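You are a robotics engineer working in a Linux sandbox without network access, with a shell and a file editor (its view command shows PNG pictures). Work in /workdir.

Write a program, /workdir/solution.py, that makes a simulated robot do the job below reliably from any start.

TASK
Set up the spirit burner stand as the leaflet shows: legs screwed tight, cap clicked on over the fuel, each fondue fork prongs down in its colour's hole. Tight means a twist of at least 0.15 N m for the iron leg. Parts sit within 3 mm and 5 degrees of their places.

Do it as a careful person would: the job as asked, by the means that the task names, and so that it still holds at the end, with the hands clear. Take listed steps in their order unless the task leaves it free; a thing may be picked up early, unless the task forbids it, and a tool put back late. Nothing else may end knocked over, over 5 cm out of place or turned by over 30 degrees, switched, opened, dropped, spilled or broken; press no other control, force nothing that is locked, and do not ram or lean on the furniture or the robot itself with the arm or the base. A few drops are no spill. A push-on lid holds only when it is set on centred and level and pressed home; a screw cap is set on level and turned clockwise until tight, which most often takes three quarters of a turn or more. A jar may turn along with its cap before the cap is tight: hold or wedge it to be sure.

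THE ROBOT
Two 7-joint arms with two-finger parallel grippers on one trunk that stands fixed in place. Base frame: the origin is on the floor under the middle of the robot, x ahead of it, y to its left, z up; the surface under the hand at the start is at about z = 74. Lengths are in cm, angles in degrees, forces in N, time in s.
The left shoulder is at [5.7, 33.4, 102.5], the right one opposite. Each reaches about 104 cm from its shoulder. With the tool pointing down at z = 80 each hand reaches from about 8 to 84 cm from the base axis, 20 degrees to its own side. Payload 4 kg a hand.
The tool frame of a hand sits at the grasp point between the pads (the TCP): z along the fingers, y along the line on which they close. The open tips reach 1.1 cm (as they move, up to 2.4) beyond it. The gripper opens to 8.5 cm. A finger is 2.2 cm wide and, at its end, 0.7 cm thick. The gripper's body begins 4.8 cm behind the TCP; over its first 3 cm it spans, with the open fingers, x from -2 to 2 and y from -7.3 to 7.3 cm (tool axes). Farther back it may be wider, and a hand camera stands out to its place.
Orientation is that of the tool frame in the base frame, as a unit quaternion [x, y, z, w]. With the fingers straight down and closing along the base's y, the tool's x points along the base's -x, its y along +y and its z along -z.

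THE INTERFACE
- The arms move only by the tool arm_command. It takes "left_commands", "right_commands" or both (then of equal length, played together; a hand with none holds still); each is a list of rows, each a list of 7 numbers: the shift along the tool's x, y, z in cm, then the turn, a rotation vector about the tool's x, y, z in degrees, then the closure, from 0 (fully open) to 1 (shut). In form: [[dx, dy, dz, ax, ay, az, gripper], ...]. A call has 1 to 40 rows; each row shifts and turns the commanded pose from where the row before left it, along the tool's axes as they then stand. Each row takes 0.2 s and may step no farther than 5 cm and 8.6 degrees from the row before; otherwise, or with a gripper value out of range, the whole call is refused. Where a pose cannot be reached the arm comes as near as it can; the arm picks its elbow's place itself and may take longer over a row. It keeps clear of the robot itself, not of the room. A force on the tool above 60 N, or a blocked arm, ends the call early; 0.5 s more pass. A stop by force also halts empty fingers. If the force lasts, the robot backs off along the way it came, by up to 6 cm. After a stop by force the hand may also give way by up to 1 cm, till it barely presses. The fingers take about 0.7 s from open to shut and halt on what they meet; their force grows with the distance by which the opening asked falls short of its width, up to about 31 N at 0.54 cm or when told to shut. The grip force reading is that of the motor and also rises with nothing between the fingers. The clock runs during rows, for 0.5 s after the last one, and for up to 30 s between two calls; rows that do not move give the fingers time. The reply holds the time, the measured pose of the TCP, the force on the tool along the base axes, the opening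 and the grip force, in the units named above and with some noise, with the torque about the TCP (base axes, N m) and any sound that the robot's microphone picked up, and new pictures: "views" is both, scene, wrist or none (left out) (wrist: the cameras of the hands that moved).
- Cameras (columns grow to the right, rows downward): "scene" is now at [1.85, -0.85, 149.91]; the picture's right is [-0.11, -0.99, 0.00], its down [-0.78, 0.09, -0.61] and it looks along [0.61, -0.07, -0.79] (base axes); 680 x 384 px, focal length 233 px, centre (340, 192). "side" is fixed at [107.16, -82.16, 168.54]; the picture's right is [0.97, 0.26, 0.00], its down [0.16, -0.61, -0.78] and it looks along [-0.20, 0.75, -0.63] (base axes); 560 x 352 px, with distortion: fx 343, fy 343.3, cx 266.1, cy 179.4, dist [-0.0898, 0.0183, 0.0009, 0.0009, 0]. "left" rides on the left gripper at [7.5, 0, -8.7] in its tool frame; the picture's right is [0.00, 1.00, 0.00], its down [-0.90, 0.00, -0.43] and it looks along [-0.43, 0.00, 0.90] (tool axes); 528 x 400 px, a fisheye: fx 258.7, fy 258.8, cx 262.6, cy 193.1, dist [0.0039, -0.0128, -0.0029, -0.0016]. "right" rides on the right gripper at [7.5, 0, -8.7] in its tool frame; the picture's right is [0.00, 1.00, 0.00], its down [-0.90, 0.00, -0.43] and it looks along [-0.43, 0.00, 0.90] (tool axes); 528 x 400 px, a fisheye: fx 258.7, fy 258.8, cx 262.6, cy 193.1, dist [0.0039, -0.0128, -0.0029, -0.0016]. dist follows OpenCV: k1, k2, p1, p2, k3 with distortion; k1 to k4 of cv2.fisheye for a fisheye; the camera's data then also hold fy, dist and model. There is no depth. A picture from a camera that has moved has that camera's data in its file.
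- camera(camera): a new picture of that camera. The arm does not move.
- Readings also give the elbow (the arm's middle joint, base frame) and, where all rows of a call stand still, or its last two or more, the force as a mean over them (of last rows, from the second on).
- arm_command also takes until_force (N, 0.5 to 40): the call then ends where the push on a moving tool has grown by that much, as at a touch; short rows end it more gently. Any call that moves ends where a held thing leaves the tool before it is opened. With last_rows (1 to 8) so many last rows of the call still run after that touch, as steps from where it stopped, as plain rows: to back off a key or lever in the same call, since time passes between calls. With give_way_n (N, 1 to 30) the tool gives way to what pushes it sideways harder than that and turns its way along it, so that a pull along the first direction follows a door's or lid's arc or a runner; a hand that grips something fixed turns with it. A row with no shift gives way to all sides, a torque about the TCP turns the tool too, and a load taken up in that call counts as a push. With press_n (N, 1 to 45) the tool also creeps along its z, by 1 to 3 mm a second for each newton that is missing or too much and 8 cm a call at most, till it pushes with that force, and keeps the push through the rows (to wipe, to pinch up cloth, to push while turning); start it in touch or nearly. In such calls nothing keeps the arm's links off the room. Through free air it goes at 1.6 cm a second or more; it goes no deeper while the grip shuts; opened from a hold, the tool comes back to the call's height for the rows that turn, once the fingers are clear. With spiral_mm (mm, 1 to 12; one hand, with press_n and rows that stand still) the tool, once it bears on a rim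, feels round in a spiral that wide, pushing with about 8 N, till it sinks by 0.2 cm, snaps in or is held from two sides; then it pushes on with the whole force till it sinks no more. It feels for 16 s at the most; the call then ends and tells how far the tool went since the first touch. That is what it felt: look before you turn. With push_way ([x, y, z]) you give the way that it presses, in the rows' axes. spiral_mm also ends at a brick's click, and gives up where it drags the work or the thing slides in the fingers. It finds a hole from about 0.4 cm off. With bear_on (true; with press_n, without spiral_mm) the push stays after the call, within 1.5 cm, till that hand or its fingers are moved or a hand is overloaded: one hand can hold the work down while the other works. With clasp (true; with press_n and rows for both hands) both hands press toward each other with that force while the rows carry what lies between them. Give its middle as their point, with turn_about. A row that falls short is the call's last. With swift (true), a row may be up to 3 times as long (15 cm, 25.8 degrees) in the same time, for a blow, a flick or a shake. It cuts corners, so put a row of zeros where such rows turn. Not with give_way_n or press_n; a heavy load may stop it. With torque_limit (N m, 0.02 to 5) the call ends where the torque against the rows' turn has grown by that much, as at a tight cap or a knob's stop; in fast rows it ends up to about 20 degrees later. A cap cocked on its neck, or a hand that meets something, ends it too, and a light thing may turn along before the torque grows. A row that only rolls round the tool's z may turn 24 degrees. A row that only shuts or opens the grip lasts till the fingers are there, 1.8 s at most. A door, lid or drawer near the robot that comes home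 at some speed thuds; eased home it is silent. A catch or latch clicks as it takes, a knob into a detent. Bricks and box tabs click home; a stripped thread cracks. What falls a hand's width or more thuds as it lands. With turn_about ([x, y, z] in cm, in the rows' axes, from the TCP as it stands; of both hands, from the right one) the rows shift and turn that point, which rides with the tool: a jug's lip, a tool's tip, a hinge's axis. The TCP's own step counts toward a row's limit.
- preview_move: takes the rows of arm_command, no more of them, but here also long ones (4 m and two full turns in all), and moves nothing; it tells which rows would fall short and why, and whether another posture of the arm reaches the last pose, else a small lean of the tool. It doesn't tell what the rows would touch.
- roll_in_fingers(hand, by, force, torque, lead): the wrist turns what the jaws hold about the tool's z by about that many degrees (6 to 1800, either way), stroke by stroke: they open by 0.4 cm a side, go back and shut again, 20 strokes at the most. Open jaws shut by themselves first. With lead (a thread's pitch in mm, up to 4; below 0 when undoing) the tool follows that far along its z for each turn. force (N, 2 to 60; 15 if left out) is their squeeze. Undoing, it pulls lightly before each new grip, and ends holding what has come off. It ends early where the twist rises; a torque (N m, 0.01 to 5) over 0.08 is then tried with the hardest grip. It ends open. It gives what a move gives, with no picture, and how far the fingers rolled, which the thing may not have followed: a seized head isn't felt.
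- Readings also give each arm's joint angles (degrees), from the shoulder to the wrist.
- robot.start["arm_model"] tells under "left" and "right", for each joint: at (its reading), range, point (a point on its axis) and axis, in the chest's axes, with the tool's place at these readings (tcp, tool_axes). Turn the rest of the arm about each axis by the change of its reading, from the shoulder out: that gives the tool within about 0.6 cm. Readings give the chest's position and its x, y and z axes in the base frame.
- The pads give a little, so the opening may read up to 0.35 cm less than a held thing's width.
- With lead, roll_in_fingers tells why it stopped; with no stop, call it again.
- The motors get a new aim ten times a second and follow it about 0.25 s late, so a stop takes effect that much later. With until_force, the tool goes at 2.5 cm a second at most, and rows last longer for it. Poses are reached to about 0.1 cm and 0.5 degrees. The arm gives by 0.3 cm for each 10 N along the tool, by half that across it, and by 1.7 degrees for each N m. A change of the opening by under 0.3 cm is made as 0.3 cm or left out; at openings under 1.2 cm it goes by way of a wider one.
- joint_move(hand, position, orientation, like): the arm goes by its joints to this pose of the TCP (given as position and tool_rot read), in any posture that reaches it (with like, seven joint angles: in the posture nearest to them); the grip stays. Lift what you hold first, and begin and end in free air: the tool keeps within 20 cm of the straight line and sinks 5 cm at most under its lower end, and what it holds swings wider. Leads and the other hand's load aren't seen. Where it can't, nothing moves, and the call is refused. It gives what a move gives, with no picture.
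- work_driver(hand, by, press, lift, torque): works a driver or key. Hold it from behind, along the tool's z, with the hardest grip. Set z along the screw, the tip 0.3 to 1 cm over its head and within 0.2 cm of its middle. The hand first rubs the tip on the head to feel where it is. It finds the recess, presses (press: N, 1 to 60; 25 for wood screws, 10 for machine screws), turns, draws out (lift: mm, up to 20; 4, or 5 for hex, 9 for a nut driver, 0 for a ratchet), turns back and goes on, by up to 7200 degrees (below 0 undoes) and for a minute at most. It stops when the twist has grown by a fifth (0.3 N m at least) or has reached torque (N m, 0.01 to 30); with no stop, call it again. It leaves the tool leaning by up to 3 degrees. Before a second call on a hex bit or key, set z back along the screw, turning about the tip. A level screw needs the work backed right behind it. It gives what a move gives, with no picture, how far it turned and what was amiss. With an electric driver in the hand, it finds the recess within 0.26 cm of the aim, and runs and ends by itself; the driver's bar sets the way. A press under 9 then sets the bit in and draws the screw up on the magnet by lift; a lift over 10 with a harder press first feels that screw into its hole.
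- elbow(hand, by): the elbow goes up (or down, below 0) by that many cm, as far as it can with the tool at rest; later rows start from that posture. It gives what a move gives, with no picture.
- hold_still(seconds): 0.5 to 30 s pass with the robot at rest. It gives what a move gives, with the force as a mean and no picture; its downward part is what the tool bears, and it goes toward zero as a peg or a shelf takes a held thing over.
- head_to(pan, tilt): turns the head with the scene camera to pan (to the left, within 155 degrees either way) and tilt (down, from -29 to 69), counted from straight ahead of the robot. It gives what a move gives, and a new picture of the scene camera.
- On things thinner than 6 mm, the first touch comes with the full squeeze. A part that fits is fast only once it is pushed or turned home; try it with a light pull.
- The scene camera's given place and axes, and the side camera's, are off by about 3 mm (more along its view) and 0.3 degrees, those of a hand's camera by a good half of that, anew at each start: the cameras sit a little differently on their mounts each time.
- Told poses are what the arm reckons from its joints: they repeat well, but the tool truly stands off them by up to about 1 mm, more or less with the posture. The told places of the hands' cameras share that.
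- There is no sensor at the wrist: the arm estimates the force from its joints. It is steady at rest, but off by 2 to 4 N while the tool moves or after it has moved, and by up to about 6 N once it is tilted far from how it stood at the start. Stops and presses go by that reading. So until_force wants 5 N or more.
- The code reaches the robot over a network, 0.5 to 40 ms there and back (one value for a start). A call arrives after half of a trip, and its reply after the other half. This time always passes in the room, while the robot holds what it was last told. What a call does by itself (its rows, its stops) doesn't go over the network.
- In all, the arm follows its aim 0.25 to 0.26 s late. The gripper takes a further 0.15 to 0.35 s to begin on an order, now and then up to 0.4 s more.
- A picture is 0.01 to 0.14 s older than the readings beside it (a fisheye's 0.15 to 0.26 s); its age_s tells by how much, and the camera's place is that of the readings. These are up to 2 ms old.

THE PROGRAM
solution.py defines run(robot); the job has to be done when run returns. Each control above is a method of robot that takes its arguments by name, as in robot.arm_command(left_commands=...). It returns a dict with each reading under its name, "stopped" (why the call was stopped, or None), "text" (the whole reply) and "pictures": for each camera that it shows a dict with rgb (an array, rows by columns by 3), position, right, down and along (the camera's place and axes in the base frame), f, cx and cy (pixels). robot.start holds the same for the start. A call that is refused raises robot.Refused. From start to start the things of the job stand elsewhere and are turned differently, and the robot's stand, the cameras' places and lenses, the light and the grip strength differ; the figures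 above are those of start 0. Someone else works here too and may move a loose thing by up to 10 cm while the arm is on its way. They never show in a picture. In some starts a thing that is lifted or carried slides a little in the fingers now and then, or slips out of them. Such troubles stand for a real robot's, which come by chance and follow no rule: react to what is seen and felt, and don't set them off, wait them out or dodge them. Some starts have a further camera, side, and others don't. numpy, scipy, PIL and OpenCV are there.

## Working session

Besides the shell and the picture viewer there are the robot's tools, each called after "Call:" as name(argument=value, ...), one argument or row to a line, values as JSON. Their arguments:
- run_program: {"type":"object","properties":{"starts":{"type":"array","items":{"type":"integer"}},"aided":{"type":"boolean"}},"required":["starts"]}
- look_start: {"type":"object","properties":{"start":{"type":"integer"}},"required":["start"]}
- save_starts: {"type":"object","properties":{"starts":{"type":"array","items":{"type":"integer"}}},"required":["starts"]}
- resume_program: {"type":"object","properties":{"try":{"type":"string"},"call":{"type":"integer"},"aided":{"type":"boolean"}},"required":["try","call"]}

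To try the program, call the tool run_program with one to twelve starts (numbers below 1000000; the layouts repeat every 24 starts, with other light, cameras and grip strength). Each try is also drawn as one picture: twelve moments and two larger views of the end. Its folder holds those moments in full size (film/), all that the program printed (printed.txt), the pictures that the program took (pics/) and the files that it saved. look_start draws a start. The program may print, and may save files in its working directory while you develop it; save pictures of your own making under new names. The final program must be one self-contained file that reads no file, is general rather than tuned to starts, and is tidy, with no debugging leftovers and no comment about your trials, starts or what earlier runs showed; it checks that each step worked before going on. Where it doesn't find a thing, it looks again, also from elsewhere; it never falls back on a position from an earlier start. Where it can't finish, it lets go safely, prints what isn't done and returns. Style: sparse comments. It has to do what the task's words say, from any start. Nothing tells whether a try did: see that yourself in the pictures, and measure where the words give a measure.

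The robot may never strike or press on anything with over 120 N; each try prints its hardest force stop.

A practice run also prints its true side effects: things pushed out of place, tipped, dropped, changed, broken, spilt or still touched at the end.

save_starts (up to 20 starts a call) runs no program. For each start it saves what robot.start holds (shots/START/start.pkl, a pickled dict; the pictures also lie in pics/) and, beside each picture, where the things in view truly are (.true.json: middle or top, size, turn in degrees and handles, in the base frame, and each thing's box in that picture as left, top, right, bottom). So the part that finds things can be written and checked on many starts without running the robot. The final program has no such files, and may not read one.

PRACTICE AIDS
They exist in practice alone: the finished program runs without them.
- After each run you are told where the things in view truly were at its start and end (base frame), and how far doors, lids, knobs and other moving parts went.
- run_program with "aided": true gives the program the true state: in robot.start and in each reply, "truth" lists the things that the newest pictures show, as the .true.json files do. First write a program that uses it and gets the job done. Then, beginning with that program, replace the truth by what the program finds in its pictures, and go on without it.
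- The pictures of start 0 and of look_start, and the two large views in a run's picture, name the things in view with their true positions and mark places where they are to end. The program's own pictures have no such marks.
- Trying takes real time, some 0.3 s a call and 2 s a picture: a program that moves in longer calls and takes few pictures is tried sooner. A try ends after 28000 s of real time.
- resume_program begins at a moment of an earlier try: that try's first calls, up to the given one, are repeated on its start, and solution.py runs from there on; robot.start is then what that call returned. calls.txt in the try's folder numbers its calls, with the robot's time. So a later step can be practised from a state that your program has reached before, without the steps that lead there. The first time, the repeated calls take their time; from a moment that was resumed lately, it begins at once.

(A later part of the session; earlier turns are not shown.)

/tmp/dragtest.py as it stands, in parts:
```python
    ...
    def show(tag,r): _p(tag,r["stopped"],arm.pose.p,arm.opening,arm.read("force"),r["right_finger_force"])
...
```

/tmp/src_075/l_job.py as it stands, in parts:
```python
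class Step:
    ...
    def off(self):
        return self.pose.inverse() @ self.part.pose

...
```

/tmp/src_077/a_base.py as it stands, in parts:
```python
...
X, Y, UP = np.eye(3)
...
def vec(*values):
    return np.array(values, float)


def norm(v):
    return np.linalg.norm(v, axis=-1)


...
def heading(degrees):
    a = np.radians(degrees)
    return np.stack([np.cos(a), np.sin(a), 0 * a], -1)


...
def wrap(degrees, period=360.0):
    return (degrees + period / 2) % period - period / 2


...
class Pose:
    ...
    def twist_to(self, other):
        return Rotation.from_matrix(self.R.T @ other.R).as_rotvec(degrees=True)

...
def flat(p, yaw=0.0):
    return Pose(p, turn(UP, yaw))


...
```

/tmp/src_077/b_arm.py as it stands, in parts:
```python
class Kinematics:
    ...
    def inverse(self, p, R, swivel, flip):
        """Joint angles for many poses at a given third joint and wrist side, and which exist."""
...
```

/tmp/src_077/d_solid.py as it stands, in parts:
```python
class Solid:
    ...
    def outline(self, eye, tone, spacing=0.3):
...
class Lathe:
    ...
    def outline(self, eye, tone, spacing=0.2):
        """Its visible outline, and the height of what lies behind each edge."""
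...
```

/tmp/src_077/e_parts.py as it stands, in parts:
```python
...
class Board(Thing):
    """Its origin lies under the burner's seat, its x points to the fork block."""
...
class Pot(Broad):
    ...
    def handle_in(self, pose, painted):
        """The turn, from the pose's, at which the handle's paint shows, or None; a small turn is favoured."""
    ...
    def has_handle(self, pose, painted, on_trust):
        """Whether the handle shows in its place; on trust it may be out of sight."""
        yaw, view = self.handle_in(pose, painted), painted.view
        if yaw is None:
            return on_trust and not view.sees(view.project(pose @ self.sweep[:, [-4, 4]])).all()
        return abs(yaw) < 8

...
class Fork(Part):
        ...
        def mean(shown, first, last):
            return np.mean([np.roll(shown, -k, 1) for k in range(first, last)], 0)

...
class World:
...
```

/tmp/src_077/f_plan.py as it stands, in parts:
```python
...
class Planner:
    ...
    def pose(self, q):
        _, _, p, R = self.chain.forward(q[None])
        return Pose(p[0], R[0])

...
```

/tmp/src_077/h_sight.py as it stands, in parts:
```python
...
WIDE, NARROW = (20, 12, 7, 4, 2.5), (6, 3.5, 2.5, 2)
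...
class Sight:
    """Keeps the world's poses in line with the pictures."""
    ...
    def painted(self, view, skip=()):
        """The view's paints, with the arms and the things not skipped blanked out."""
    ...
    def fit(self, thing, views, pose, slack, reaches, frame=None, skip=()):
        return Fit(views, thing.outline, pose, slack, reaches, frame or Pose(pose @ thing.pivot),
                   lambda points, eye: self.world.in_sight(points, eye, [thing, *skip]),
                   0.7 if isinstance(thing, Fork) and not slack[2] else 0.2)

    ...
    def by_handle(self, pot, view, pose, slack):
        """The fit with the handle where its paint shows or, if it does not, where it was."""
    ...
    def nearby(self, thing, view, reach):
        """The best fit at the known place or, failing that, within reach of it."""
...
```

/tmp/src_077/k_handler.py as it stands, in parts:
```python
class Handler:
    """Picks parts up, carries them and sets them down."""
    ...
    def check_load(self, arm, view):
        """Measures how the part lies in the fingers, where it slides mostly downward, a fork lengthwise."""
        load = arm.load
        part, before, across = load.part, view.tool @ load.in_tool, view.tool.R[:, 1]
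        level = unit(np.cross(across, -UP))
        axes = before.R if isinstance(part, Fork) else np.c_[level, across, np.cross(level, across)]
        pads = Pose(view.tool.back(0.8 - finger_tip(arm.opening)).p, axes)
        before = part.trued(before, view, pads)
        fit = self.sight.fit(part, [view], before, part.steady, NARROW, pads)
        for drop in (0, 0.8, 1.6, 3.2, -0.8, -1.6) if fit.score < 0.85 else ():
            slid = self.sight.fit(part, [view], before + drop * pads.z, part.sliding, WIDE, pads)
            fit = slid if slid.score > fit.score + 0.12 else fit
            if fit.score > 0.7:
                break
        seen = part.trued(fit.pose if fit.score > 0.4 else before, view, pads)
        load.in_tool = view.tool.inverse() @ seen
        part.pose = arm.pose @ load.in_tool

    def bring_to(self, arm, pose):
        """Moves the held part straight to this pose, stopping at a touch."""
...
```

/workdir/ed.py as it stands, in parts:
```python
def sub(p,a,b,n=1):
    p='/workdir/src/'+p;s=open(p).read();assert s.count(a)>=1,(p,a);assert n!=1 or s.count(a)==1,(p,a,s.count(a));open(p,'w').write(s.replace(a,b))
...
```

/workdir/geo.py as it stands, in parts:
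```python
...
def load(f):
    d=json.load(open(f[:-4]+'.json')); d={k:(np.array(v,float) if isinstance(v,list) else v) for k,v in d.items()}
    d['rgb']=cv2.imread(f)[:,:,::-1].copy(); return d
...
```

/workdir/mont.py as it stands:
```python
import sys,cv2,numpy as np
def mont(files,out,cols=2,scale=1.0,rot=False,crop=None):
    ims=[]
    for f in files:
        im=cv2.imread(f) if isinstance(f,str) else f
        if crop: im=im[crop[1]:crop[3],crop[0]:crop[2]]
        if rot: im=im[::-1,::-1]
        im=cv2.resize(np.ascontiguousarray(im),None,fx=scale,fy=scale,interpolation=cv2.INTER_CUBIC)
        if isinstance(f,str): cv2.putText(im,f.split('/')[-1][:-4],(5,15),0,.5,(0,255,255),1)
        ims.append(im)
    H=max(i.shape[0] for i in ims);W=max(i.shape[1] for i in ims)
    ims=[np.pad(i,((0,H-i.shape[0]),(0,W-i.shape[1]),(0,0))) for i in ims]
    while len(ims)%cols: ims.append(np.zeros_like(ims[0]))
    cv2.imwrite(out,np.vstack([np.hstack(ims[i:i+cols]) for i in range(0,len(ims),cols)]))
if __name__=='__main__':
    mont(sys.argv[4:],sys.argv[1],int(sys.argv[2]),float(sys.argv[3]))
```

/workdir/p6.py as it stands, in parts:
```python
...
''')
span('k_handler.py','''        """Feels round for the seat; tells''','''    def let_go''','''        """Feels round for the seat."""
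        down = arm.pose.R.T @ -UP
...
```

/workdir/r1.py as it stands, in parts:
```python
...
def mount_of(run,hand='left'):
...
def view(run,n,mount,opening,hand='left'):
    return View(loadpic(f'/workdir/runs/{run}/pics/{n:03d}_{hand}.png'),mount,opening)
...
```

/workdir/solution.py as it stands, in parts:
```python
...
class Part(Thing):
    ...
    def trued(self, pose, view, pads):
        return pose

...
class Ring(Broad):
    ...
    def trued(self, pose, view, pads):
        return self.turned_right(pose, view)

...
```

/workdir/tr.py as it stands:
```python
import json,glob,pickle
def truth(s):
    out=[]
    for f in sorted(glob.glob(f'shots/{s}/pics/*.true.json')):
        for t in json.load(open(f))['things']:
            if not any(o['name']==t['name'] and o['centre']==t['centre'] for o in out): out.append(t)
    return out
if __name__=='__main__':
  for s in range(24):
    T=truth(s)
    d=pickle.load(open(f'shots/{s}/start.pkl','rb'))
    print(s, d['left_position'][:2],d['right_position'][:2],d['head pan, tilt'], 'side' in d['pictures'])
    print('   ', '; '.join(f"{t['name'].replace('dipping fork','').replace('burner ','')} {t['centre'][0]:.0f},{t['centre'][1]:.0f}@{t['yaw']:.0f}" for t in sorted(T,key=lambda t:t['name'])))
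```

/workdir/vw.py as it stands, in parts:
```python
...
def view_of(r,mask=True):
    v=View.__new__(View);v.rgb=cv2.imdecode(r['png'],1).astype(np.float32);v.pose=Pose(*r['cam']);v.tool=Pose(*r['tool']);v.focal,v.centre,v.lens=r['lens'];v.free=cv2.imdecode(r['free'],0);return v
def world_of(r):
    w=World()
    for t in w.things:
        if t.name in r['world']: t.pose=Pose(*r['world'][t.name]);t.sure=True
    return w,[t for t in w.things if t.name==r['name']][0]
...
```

View /workdir/runs/077_start310/film.png

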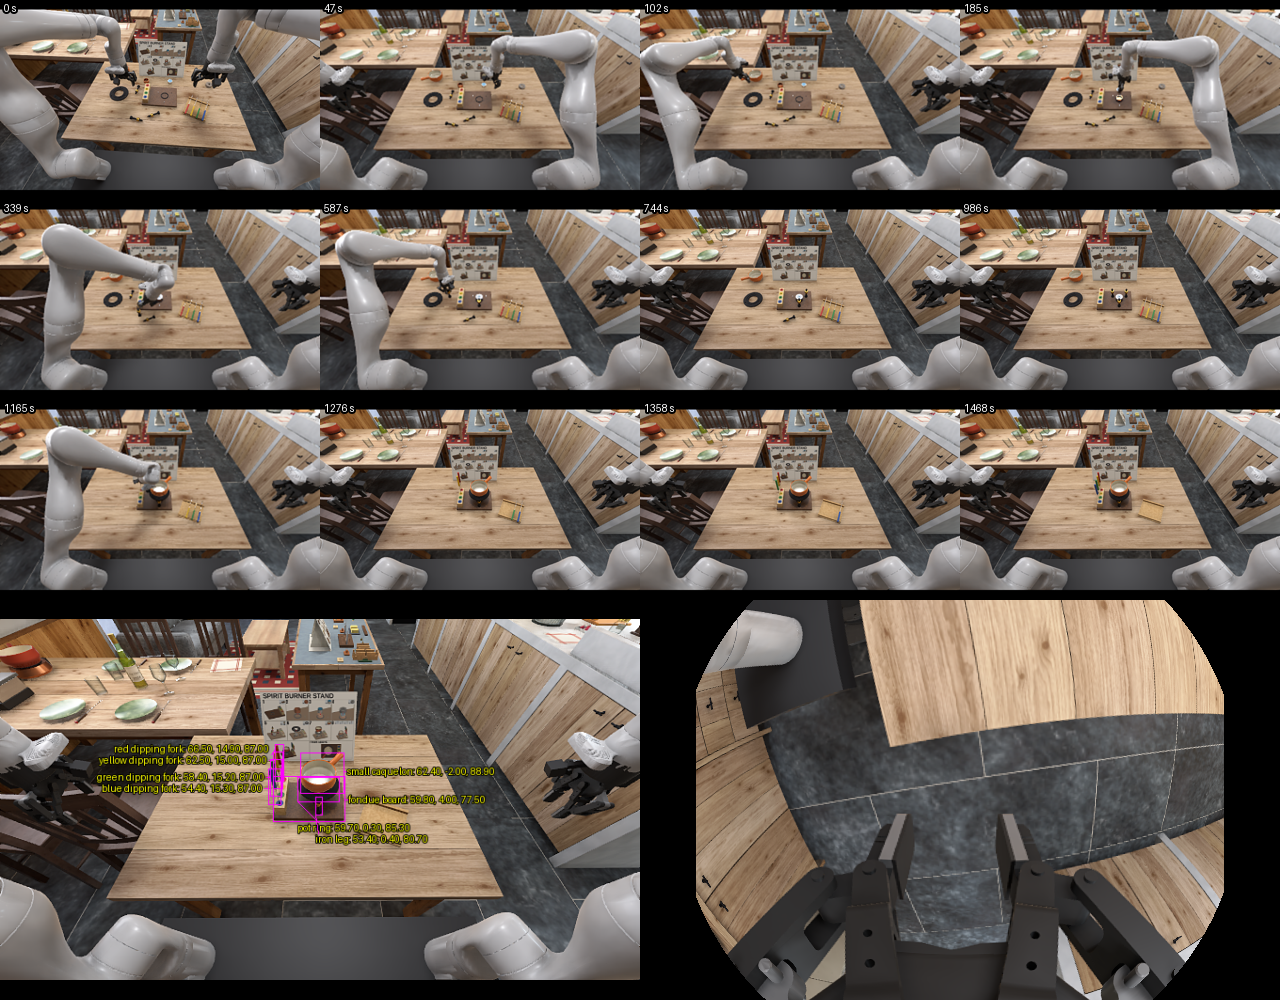

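```bash
cd /workdir && cat lib.py | head -50; cat r1.py | head -30; ls runs/077_start311/pics | grep png | tail -24 | tr '\n' ' '; grep -n "camera" runs/077_start311/calls.txt | tail -22 | cut -c1-60 | tr '\n' ';'
```

```text
import glob,pickle,json,time,sys,os
for _f in sorted(glob.glob('/workdir/src/[a-y]_*.py')): exec(compile(open(_f).read(),_f,'exec'))
np.set_printoptions(precision=3,suppress=True,linewidth=170)
from mont import mont
from tr import truth
def start(s): return pickle.load(open(f'/workdir/shots/{s}/start.pkl','rb'))
def loadpic(f):
    d=json.load(open(f[:-4]+'.json')); d={k:(np.array(v,float) if isinstance(v,list) else v) for k,v in d.items()}
    d['rgb']=cv2.imread(f)[:,:,::-1].copy(); return d
def show(view,pts=(),S=2,gain=1.0,crop=None,cols=((0,0,255),(0,255,0),(255,0,0),(255,0,255))):
    im=(255*(np.clip(view.rgb,0,255)/255)**(1/gain)).astype(np.uint8)[:,:,::-1]
    im=cv2.resize(im,None,fx=S,fy=S,interpolation=cv2.INTER_CUBIC)
    for k,P in enumerate(pts):
        for u in (view.project(P) if np.shape(P)[-1]==3 else np.array(P)):
            x,y=np.round((u+.5)*S-.5).astype(int)
            if 0<=x<im.shape[1]-1 and 0<=y<im.shape[0]-1: im[y:y+(2 if S>2 else 1),x:x+(2 if S>2 else 1)]=cols[k%4]
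    if crop is not None:
        c,r=crop;x,y=np.clip(np.array(c)-r,0,None).astype(int)*S;im=im[y:y+2*r*S,x:x+2*r*S]
    return im
def true_pose(t):
    c=np.array(t['centre'],float);n=t['name'];yaw=t['yaw']
    if n=='fondue board': return flat(at_height(c,t['foot_top_z'][0]),yaw)@Pose([-3.75,0,0])
    if 'dipping' in n:
        if t['tilt']>45: return lying(c+11*heading(yaw+90),yaw-90)
        return flat(c-11*UP,yaw)
    if n=='iron leg':
        if t['tilt']>45: return lying(c-4.7*heading(yaw),yaw)
        return flat(c-4.7*UP,yaw)
    if n=='fork rest': return flat(at_height(c,74),yaw+90)
    if 'leaflet' in n: return flat(at_height(c,74),yaw-90)@Pose([9.65,0,0])
    p=flat(c-t['size'][2]/2*UP,yaw)
    return p@Pose([-3.45,0,0]) if 'caquelon' in n else p
def fill(w,T):
    legs=iter(w.legs)
    for t in T:
        n=t['name']
        o={'fondue board':w.board,'burner cup':w.cup,'fuel tin':w.tin,'burner cap':w.cap,'pot ring':w.ring,'small caquelon':w.pot,'fork rest':w.rest}.get(n)
        if 'leaflet' in n:o=w.leaflet
        if n=='iron leg':o=next(legs)
        if 'dipping' in n:o=[f for f in w.forks if n.startswith(f.colour)][0]
        if o is not None:o.pose=true_pose(t)
    return w
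from lib import *
def pics(run,hand='left'):
    return sorted(glob.glob(f'/workdir/runs/{run}/pics/*_{hand}.png'),key=lambda f:int(os.path.basename(f).split('_')[0]))
def mount_of(run,hand='left'):
    own=[];mount=MOUNT
    for f in pics(run,hand)[:40]:
        v=View(loadpic(f));v.pose=MOUNT
        one=Fit([v],lambda eye:GRIPPER_EDGES,HERE,[0.25,0.25,0.3,0.2,0.2,0.2],(18,10,5,3,2),HERE)
        if one.score>0.55 and norm(one.pose.p)<0.6 and not os.path.basename(f).startswith('000'): own.append(v)
        if len(own)==8:break
    fit=Fit(own,lambda eye:GRIPPER_EDGES,HERE,[0.25,0.25,0.3,0.2,0.2,0.2],(18,10,5,3,2),HERE)
    return fit.pose.inverse()@MOUNT,fit,len(own)
def view(run,n,mount,opening,hand='left'):
    return View(loadpic(f'/workdir/runs/{run}/pics/{n:03d}_{hand}.png'),mount,opening)
if __name__=='__main__':
    run='067_start254';m,f,k=mount_of(run);print(k,f.score,f.pose.p,HERE.twist_to(f.pose))
    w=World();s=Sight(w)
    v=view(run,655,m,8.5)
    best=best_of([s.fit(w.board,[v],flat([x,y,74],yaw),w.board.slack,WIDE) for x in (48,50,52) for y in (8,10,12,14) for yaw in (-62,-72,-82)])
    print('board',best.score,best.count,best.pose.p,best.pose.yaw);w.board.pose=best.pose
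    ims=[]
    for n in (606,612,616,619,629,632,643):
        v=view(run,n,m,4.05 if n>606 else 6.2)
        t=v.tool
        c=[s.fit(w.ring,[v],flat(t.p+5.78*sg*t.R[:,1]-2.1*UP,0),[.5,.5,.5,3,3,0],WIDE) for sg in (1,-1)]
        r=best_of(c);rp=w.ring.turned_right(r.pose,v)
        loc=t.inverse()@rp
        print(n,'ring',round(r.score,2),rp.p,round(wrap(rp.yaw,120),1),'tilt',round(between(rp.z,UP),1),'in tool',loc.p,round(wrap(rp.yaw-t.yaw,120),1),'tool tilt',round(between(t.z,-UP),1))
        if n>612:
            v2=copy.copy(v);v2.free=v.free.copy()
836_scene.png 843_right.png 846_right.png 849_right.png 857_right.png 863_right.png 866_right.png 884_right.png 888_right.png 891_right.png 899_left.png 903_left.png 909_scene.png 910_scene.png 916_left.png 923_right.png 927_right.png 930_right.png 933_right.png 941_right.png 944_right.png 947_right.png 957_right.png 961_right.png 788:788 1492.9 s camera;791:791 1496.3 s camera;794:794 1499.4 s camera;802:802 1507.5 s camera;808:808 1522.8 s camera;811:811 1525.5 s camera;828:828 1552.2 s camera;832:832 1563.7 s camera;835:835 1570.9 s camera;843:843 1592.7 s camera;847:847 1605.3 s camera;854:854 1617.0 s camera;860:860 1627.0 s camera;867:867 1643.2 s camera;871:871 1649.5 s camera;874:874 1653.2 s camera;877:877 1657.2 s camera;885:885 1665.8 s camera;888:888 1668.2 s camera;891:891 1671.7 s camera;901:901 1683.1 s camera;905:905 1688.5 s camera;
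```

```bash
cd /workdir && cat > t136.py <<'EOF'
from r1 import *
run='077_start311';M={h:mount_of(run,h)[0] for h in('left','right')}
w=World();s=Sight(w)
B=flat([61.6,0.2,74],-93)@Pose([-3.76,0,0]);w.board.pose=B
w.ring.pose=B@flat(10.5*UP)
for f in w.forks: f.pose=B@flat(Board.holes[f.colour]-5*UP)
ims=[]
for f in sorted(glob.glob(f'runs/{run}/pics/*_[lr]*.png'),key=lambda f:int(os.path.basename(f).split('_')[0])):
    n,h=os.path.basename(f)[:-4].split('_');n=int(n)
    if n<884 or 927<n<957: continue
    v=view(run,n,M[h],3.4,h)
    w.board.pose=B;w.pot.pose=B@flat(11.5*UP,230);w.pot.sure=True
    fb=s.fit(w.board,[v],B,[.3,.3,0,0,0,1],(10,*NARROW));w.board.pose=fb.pose;w.pot.pose=fb.pose@flat(11.5*UP,230)
    fp=s.nearby(w.pot,v,0);off=w.pot.pose.inverse()@fp.pose
    print(n,h,'cam',v.pose.p.round(0),'board %.2f/%d'%(fb.score,fb.count),(fb.pose.p-B.p)[:2],'pot %.2f/%d'%(fp.score,fp.count),(fp.pose.p-fb.pose.p)[:2],'|%.2f| yaw %.1f'%(norm(off.p[:2]),off.yaw),w.pot.has_handle(fp.pose,s.painted(v,w.things),False))
    ims.append(cv2.resize(show(v,[fp.pose@w.pot.outline(fp.pose.inverse()@v.pose.p)[:,:3],fb.pose@w.board.outline(fb.pose.inverse()@v.pose.p)[:,:3]],1),(400,303)))
mont(ims,'v/a.png',4)
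EOF
python t136.py
```

```text
884 right cam [ 60. -24. 115.] board 0.94/187 [-0.058 -0.1  ] pot 0.65/110 [-0.168  0.105] |0.20| yaw -5.9 True
888 right cam [ 61.   2. 117.] board 0.93/76 [-0.024 -0.118] pot 0.89/184 [-0.157  0.061] |0.17| yaw -5.7 True
891 right cam [ 47.   4. 112.] board 1.00/155 [-0.034 -0.115] pot 0.86/181 [-0.134  0.012] |0.13| yaw -5.4 True
899 left cam [ 62.  18. 112.] board 0.73/73 [-0.095  0.023] pot 0.91/182 [-0.147  0.005] |0.15| yaw -5.6 True
903 left cam [ 44.  -6. 106.] board 0.79/141 [-0.044 -0.088] pot 0.76/172 [-0.198  0.008] |0.20| yaw -5.3 True
916 left cam [38. -1. 93.] board 0.63/347 [-0.165 -0.081] pot 0.36/98 [1.291 0.273] |1.32| yaw 68.1 True
923 right cam [ 60.   2. 117.] board 0.94/80 [-0.002 -0.103] pot 0.88/185 [-0.161  0.058] |0.17| yaw -5.7 True
927 right cam [ 53.   8. 109.] board 0.96/106 [-0.07  -0.042] pot 0.84/160 [-0.058 -0.004] |0.06| yaw -5.5 True
957 right cam [ 53.   7. 107.] board 0.89/109 [-0.108 -0.069] pot 0.84/151 [-0.027 -0.227] |0.23| yaw -0.5 True
961 right cam [ 42.  -3. 115.] board 0.88/168 [-0.012 -0.11 ] pot 0.76/176 [-0.141 -0.172] |0.22| yaw 1.3 True
```

View /workdir/v/a.png

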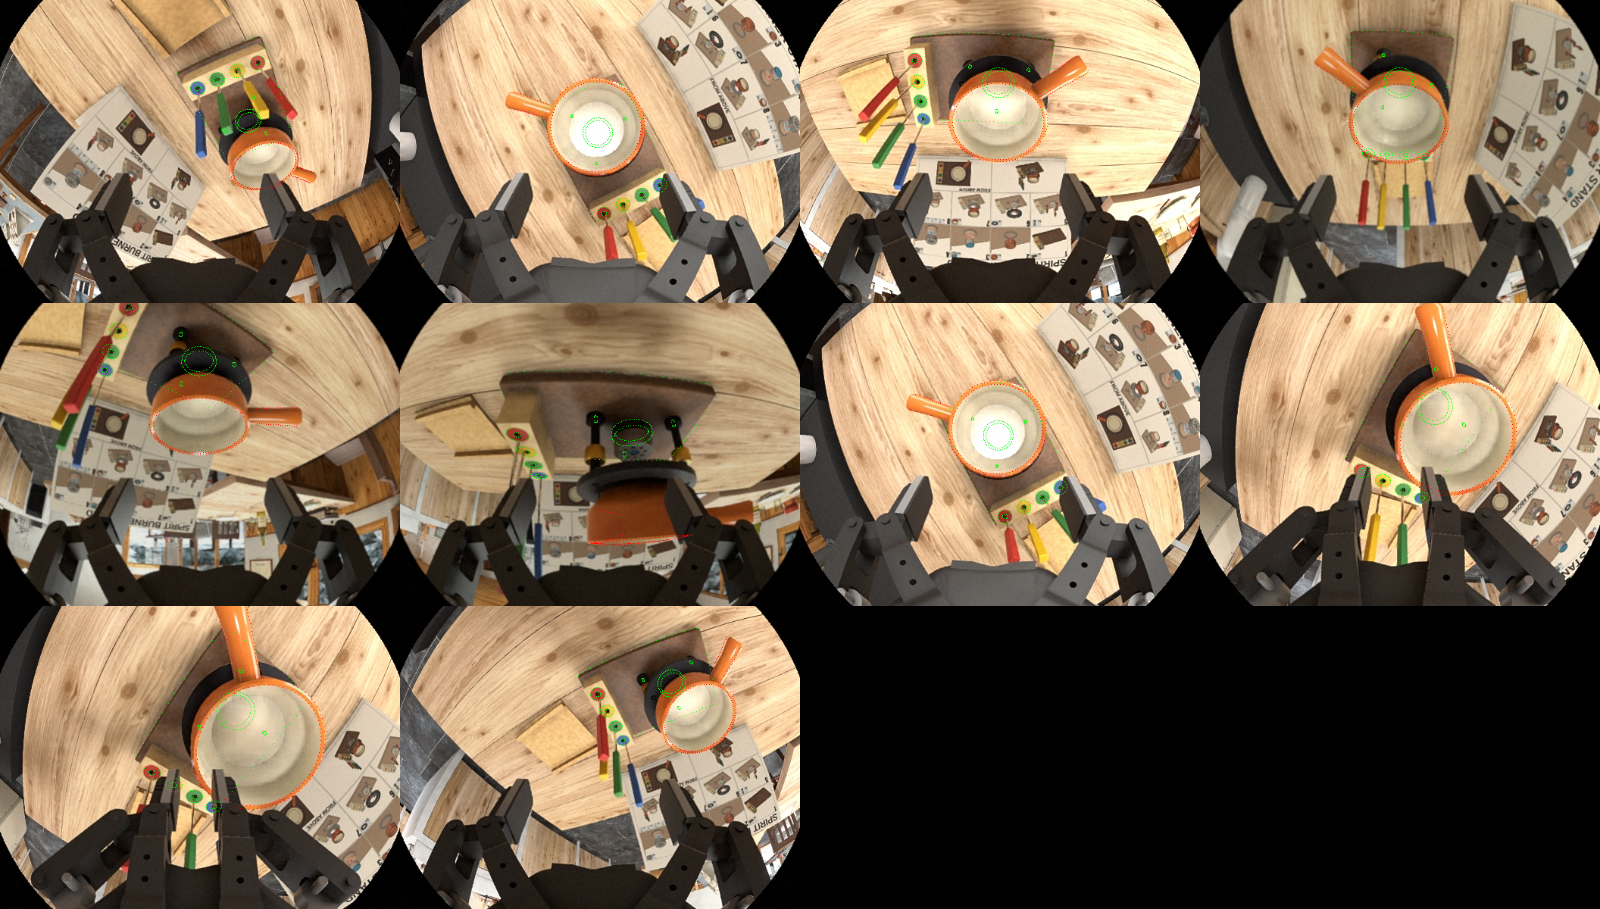

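```bash
cd /workdir && cat > t137.py <<'EOF'
from r1 import *
run='077_start311';M={h:mount_of(run,h)[0] for h in('left','right')}
w=World();s=Sight(w)
B=flat([61.6,0.2,74],-93)@Pose([-3.76,0,0]);w.board.pose=B
w.ring.pose=B@flat(10.5*UP)
ims=[]
for f in sorted(glob.glob(f'runs/{run}/pics/*_[lr]*.png'),key=lambda f:int(os.path.basename(f).split('_')[0])):
    n,h=os.path.basename(f)[:-4].split('_');n=int(n)
    if n<600 or n>884: continue
    v=view(run,n,M[h],3.4,h)
    if norm((v.pose.p-B.p)[:2])>22: continue
    w.board.pose=B;w.pot.sure=True;best=None
    for dz in (0,1.7,4.3):
        w.pot.pose=B@flat((11.5+dz)*UP,230);fp=s.nearby(w.pot,v,0)
        if best is None or fp.score>best.score: best,z=fp,dz
    fp=best;off=(B@flat(11.5*UP,230)).inverse()@fp.pose
    if fp.score<0.5 or fp.count<50: continue
    print(n,h,'cam',v.pose.p.round(0),'dz',z,'pot %.2f/%d'%(fp.score,fp.count),(fp.pose.p-B.p)[:2],'yaw %.1f'%off.yaw,'paint',w.pot.handle_in(B@flat((11.5+z)*UP,230),s.painted(v,w.things)))
    if len(ims)<4: ims.append(show(v,[fp.pose@w.pot.outline(fp.pose.inverse()@v.pose.p)[:,:3]],1))
mont(ims,'v/a.png',2)
EOF
python t137.py
```

```text
645 left cam [ 64.  13. 103.] dz 1.7 pot 0.70/134 [-0.082 -0.017] yaw -5.0 paint -4.127444007084023
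655 left cam [ 64.  12. 107.] dz 0 pot 0.87/151 [-0.204  0.003] yaw -5.6 paint -4.591276782721252
665 right cam [ 61.   2. 117.] dz 0 pot 0.92/185 [-0.151 -0.039] yaw -5.7 paint -4.257275984091393
668 right cam [ 47.   4. 112.] dz 0 pot 0.85/182 [-0.198 -0.091] yaw -3.6 paint -3.095876113806412
773 left cam [ 59.   4. 114.] dz 0 pot 0.99/104 [-0.203  0.033] yaw 0.0 paint None
830 left cam [ 56.   2. 114.] dz 0 pot 0.88/106 [-0.234  0.016] yaw 0.0 paint None
```

View /workdir/v/a.png

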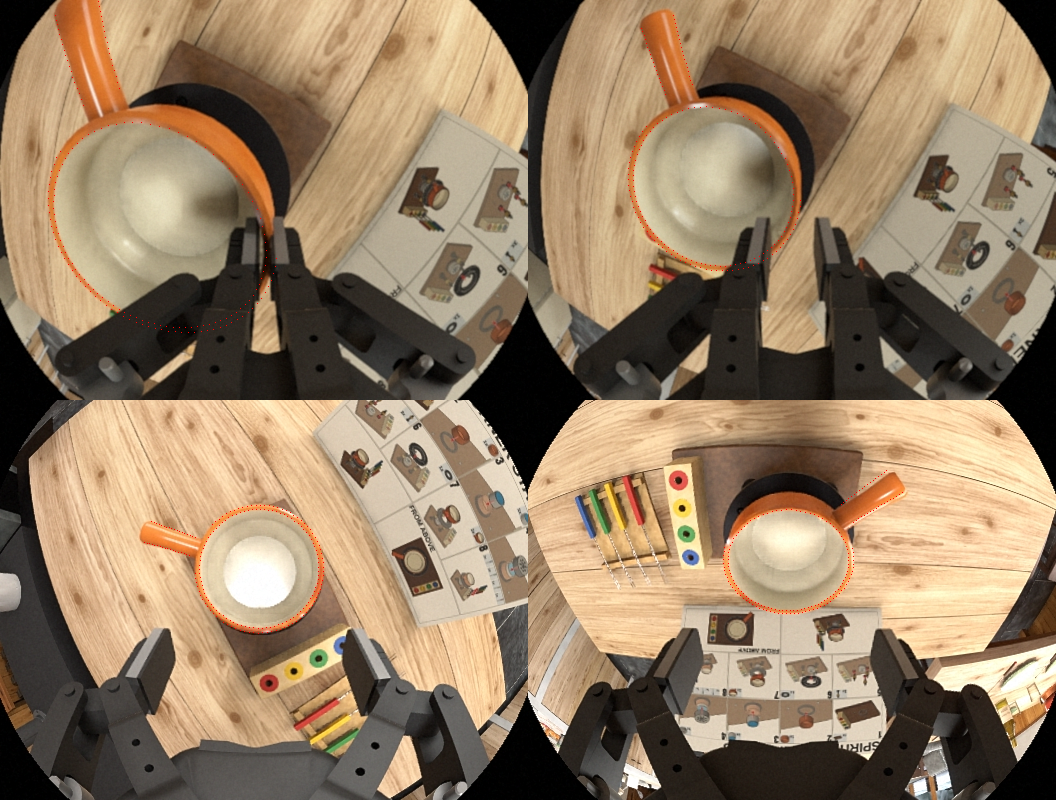

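```bash
cd /workdir && cat > t138.py <<'EOF'
from vw import *
D=pickle.load(open('/tmp/pots.pkl','rb'))
rows=[]
for o in D:
  for r in o['two']:
    t={x['name']:x for x in r['truth'] or []}
    if 'small caquelon' not in t: continue
    P=Pose(*r['pose']);ty=t['small caquelon']['yaw']
    if norm(P.p-(np.array(t['small caquelon']['centre'])-3.49*heading(ty)-3.4*UP))>0.7: continue
    w,pot=world_of(r);s=Sight(w);v=view_of(r);res=[wrap(P.yaw-ty)]
    paint=pot.handle_in(P,s.painted(v,w.things));res.append(np.nan if paint is None else wrap(P.yaw+paint-ty))
    for off in (0,5,-5):
        pot.pose=P@flat([0,0,0],off);f=s.by_handle(pot,v,pot.pose,vec(0.05,0.05,0.05,0.3,0.3,2));res.append(wrap(f.pose.yaw-ty))
    rows.append(res+[f.score,f.count,norm(f.pose.p-P.p)])
A=np.array(rows);np.set_printoptions(precision=2)
print(len(A),'no paint',np.isnan(A[:,1]).sum());G=A[np.isfinite(A[:,1])]
print('now paint by0 by+5 by-5 score count shift');print(G.mean(0));print(G.std(0));print(G[np.argsort(-np.abs(G[:,:5]).max(1))[:12]]);print(A[np.isnan(A[:,1])][:8])
EOF
time python t138.py; grep -n "slack" src/e_parts.py | head; grep -n "def trued" -A8 src/e_parts.py | head -40
```

```text
112 no paint 6
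now paint by0 by+5 by-5 score count shift
[ -0.01  -0.04   0.02   0.02   0.02   0.86 107.73   0.01]
[1.24 0.62 0.45 0.45 0.45 0.05 8.75 0.  ]
[[ -8.3   -0.19  -0.04  -0.04  -0.04   0.65 100.     0.02]
 [ -6.6   -1.51  -1.19  -1.19  -1.18   0.71 103.     0.02]
 [  5.18   1.48   1.31   1.32   1.31   0.86 114.     0.01]
 [  3.19  -0.52  -0.04  -0.04  -0.04   0.91 117.     0.01]
 [ -0.28  -1.48  -2.25  -2.25  -2.25   0.86 102.     0.03]
 [  0.54   2.22   0.45   0.45   0.45   0.87 103.     0.  ]
 [  0.63   1.57   0.45   0.45   0.45   0.86  98.     0.01]
 [ -0.47  -1.42  -0.5   -0.5   -0.5    0.86  93.     0.01]
 [  1.18   0.33   1.19   1.19   1.19   0.77  98.     0.  ]
 [  0.19  -1.15  -0.98  -0.98  -0.98   0.72 100.     0.01]
 [  0.97   1.1    0.93   0.93   0.93   0.85 117.     0.  ]
 [ -0.28  -1.05  -0.25  -0.25  -0.25   0.91 101.     0.01]]
[[ 0.14   nan  0.14  8.15 -4.87  0.67 82.    0.  ]
 [ 0.14   nan  0.17  8.09 -4.93  0.67 87.    0.  ]
 [ 0.71   nan  0.67  6.06 -5.15  0.69 86.    0.01]
 [ 0.1    nan  0.09  4.86 -4.93  0.67 87.    0.01]
 [ 0.88   nan  0.84  7.65 -0.66  0.76 82.    0.01]
 [-0.19   nan -0.25  7.66 -5.22  0.67 83.    0.01]]
37:    pivot, slant, slack = vec(0, 0, 0), 8, vec(0.8, 0.8, 0, 0, 0, 6)
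122:    pivot, slack = vec(-5, 0, 0), vec(2, 2, 0.5, 0.5, 0.5, 6)
161:    def trued(self, pose, view, pads):
162-        return pose
163-
164-    def fills(self, pose, painted):
165-        return True
166-
167-    def places(self, goal):
168-        return [goal @ flat([0, 0, 0], yaw) for yaw in range(0, 360, max(15, self.symmetry))]
169-
--
330:    def trued(self, pose, view, pads):
331-        return self.turned_right(pose, view)
332-
333-    def holds(self, pose, fine):
334-        """Where it has fallen on the stand, barely open fingers may still find room somewhere round it."""
335-        if fine or not self.upset:
336-            return super().holds(pose, fine)
337-        grasps = [(pinch(5.78 * heading(way), way + side, tilt, self.width, floor), 1 + 3 * floor + abs(tilt) / 30)
338-                  for way in range(0, 360, 10) for side in (90, -90)
--
527:    def trued(self, pose, view, pads):
528-        """The pose swung about the pads so that the prongs lie where they show."""
529-        if not self.in_view(pose, view):
530-            return pose
531-        seen, _ = self.prongs(pose, view)
532-        eye, arm = view.pose.p, pose.p - pads.p
533-        ray = unit(pose @ seen - eye)
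534-        nearest = eye + ray * (ray @ (pads.p - eye)) - pads.p
535-        return pose.about(pads.p, align(arm, nearest + ray * np.sqrt(max(arm @ arm - nearest @ nearest, 0))))
real	0m47.773s
user	0m47.557s
sys	0m0.384s
```

```bash
cd /workdir && python - <<'EOF'
from ed import *
sub('k_handler.py','''        seen = part.trued(fit.pose if fit.score > 0.4 else before, view, pads)
''','''        seen = part.trued(fit.pose if fit.score > 0.4 else before, view, pads)
        if isinstance(part, Pot):
            fit = self.sight.by_handle(part, view, seen, vec(0.05, 0.05, 0.05, 0.3, 0.3, 2))
            seen = fit.pose if fit.score > 0.5 and norm(seen.twist_to(fit.pose)) < 15 else seen
''')
EOF
grep -n "def twist_to" -A4 src/a_base.py; cat > t139.py <<'EOF'
from vw import *
from types import SimpleNamespace as NS
D=pickle.load(open('/tmp/pots.pkl','rb'));A=[]
for o in D[::3]:
    r=o['two'][1];t={x['name']:x for x in r['truth'] or []}
    if 'small caquelon' not in t: continue
    P=Pose(*r['pose']);ty=t['small caquelon']['yaw'];w,pot=world_of(r);s=Sight(w);v=view_of(r);h=Handler(w,s,None)
    pot.pose=P@flat([0,0,0],5);arm=NS(pose=v.tool,opening=0.5,load=NS(part=pot,in_tool=v.tool.inverse()@pot.pose));t0=time.time()
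    h.check_load(arm,v);A.append([wrap(pot.pose.yaw-ty),norm(pot.pose.p-P.p),time.time()-t0])
print(np.round(A,2).T)
EOF
python t139.py; cat src/*.py > solution.py; python -c "import solution"; awk 'length>120' solution.py; md5sum solution.py
```

```text
83:    def twist_to(self, other):
84-        return Rotation.from_matrix(self.R.T @ other.R).as_rotvec(degrees=True)
85-
86-    def toward(self, other, part):
87-        R = Rotation.from_rotvec(self.twist_to(other) * part, degrees=True).as_matrix()
[[ 0.52 -0.15 -0.23 -0.31  0.16  0.3  -0.1  -0.15  0.14  0.4   0.15  0.53  0.03  0.19  0.06 -0.07  0.42 -0.12  1.08  0.24  2.01]
 [ 0.01  0.01  0.01  0.04  0.01  0.01  0.01  0.01  0.12  0.01  0.01  0.04  0.02  0.02  0.03  0.    0.    0.02  1.6   0.04  2.18]
 [ 0.18  0.18  0.25  0.19  0.18  0.19  0.18  0.18  0.18  0.18  0.18  0.19  0.18  0.18  0.18  0.19  0.33  0.33  0.33  0.19  0.31]]
f9fdbac883fd78159b8d500e68e1328c  solution.py
```

```bash
cd /workdir && cat > t139.py <<'EOF'
from vw import *
from types import SimpleNamespace as NS
D=pickle.load(open('/tmp/pots.pkl','rb'))
for o in D:
    r=o['two'][1];t={x['name']:x for x in r['truth'] or []}
    if 'small caquelon' not in t: continue
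    P=Pose(*r['pose']);ty=t['small caquelon']['yaw'];w,pot=world_of(r);s=Sight(w);v=view_of(r);h=Handler(w,s,None)
    tp=np.array(t['small caquelon']['centre'])-3.49*heading(ty)-3.4*UP
    # the last recorded fit may be a rejected trial: start from the pose the world held before the call
    P0=Pose(*o['firsts'][1]['world']['caquelon']);res=[]
    for off in (0,5):
        pot.pose=P0@flat([0,0,0],off);arm=NS(pose=v.tool,opening=0.5,load=NS(part=pot,in_tool=v.tool.inverse()@pot.pose))
        h.check_load(arm,v);res+=[wrap(pot.pose.yaw-ty),norm(pot.pose.p-tp)]
    if max(abs(res[0]),abs(res[2]))>1.5 or max(res[1],res[3])>0.25 or norm(P.p-tp)>0.5: print(o['run'],'recorded err %.2f'%norm(P.p-tp),'start err %.2f'%norm(P0.p-tp),np.round(res,2))
EOF
python t139.py
```

```text
056_start208 recorded err 0.05 start err 0.11 [0.32 0.07 8.24 0.07]
059_start205 recorded err 0.29 start err 0.23 [0.89 0.3  0.91 0.29]
060_start190 recorded err 2.09 start err 0.30 [2.22 0.26 1.1  0.36]
060_start194 recorded err 0.24 start err 0.31 [0.32 0.28 0.3  0.29]
060_start230 recorded err 0.05 start err 0.07 [ 0.06  0.05 -0.15  0.33]
063_start1134 recorded err 0.16 start err 0.07 [3.06 0.11 0.06 0.14]
068_start1155 recorded err 0.77 start err 0.67 [-0.16  0.71 -0.15  0.71]
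068_start1157 recorded err 1.85 start err 1.83 [-0.05  1.85  0.03  1.86]
068_start1163 recorded err 0.46 start err 0.41 [0.5  0.49 0.56 0.46]
068_start1172 recorded err 0.68 start err 0.78 [0.52 0.82 0.54 0.81]
075_start1180 recorded err 1.49 start err 0.13 [1.13 0.22 1.09 0.23]
075_start1192 recorded err 0.23 start err 0.09 [0.08 0.09 6.76 0.1 ]
075_start1198 recorded err 2.08 start err 0.09 [2.01 0.12 1.96 0.11]
```

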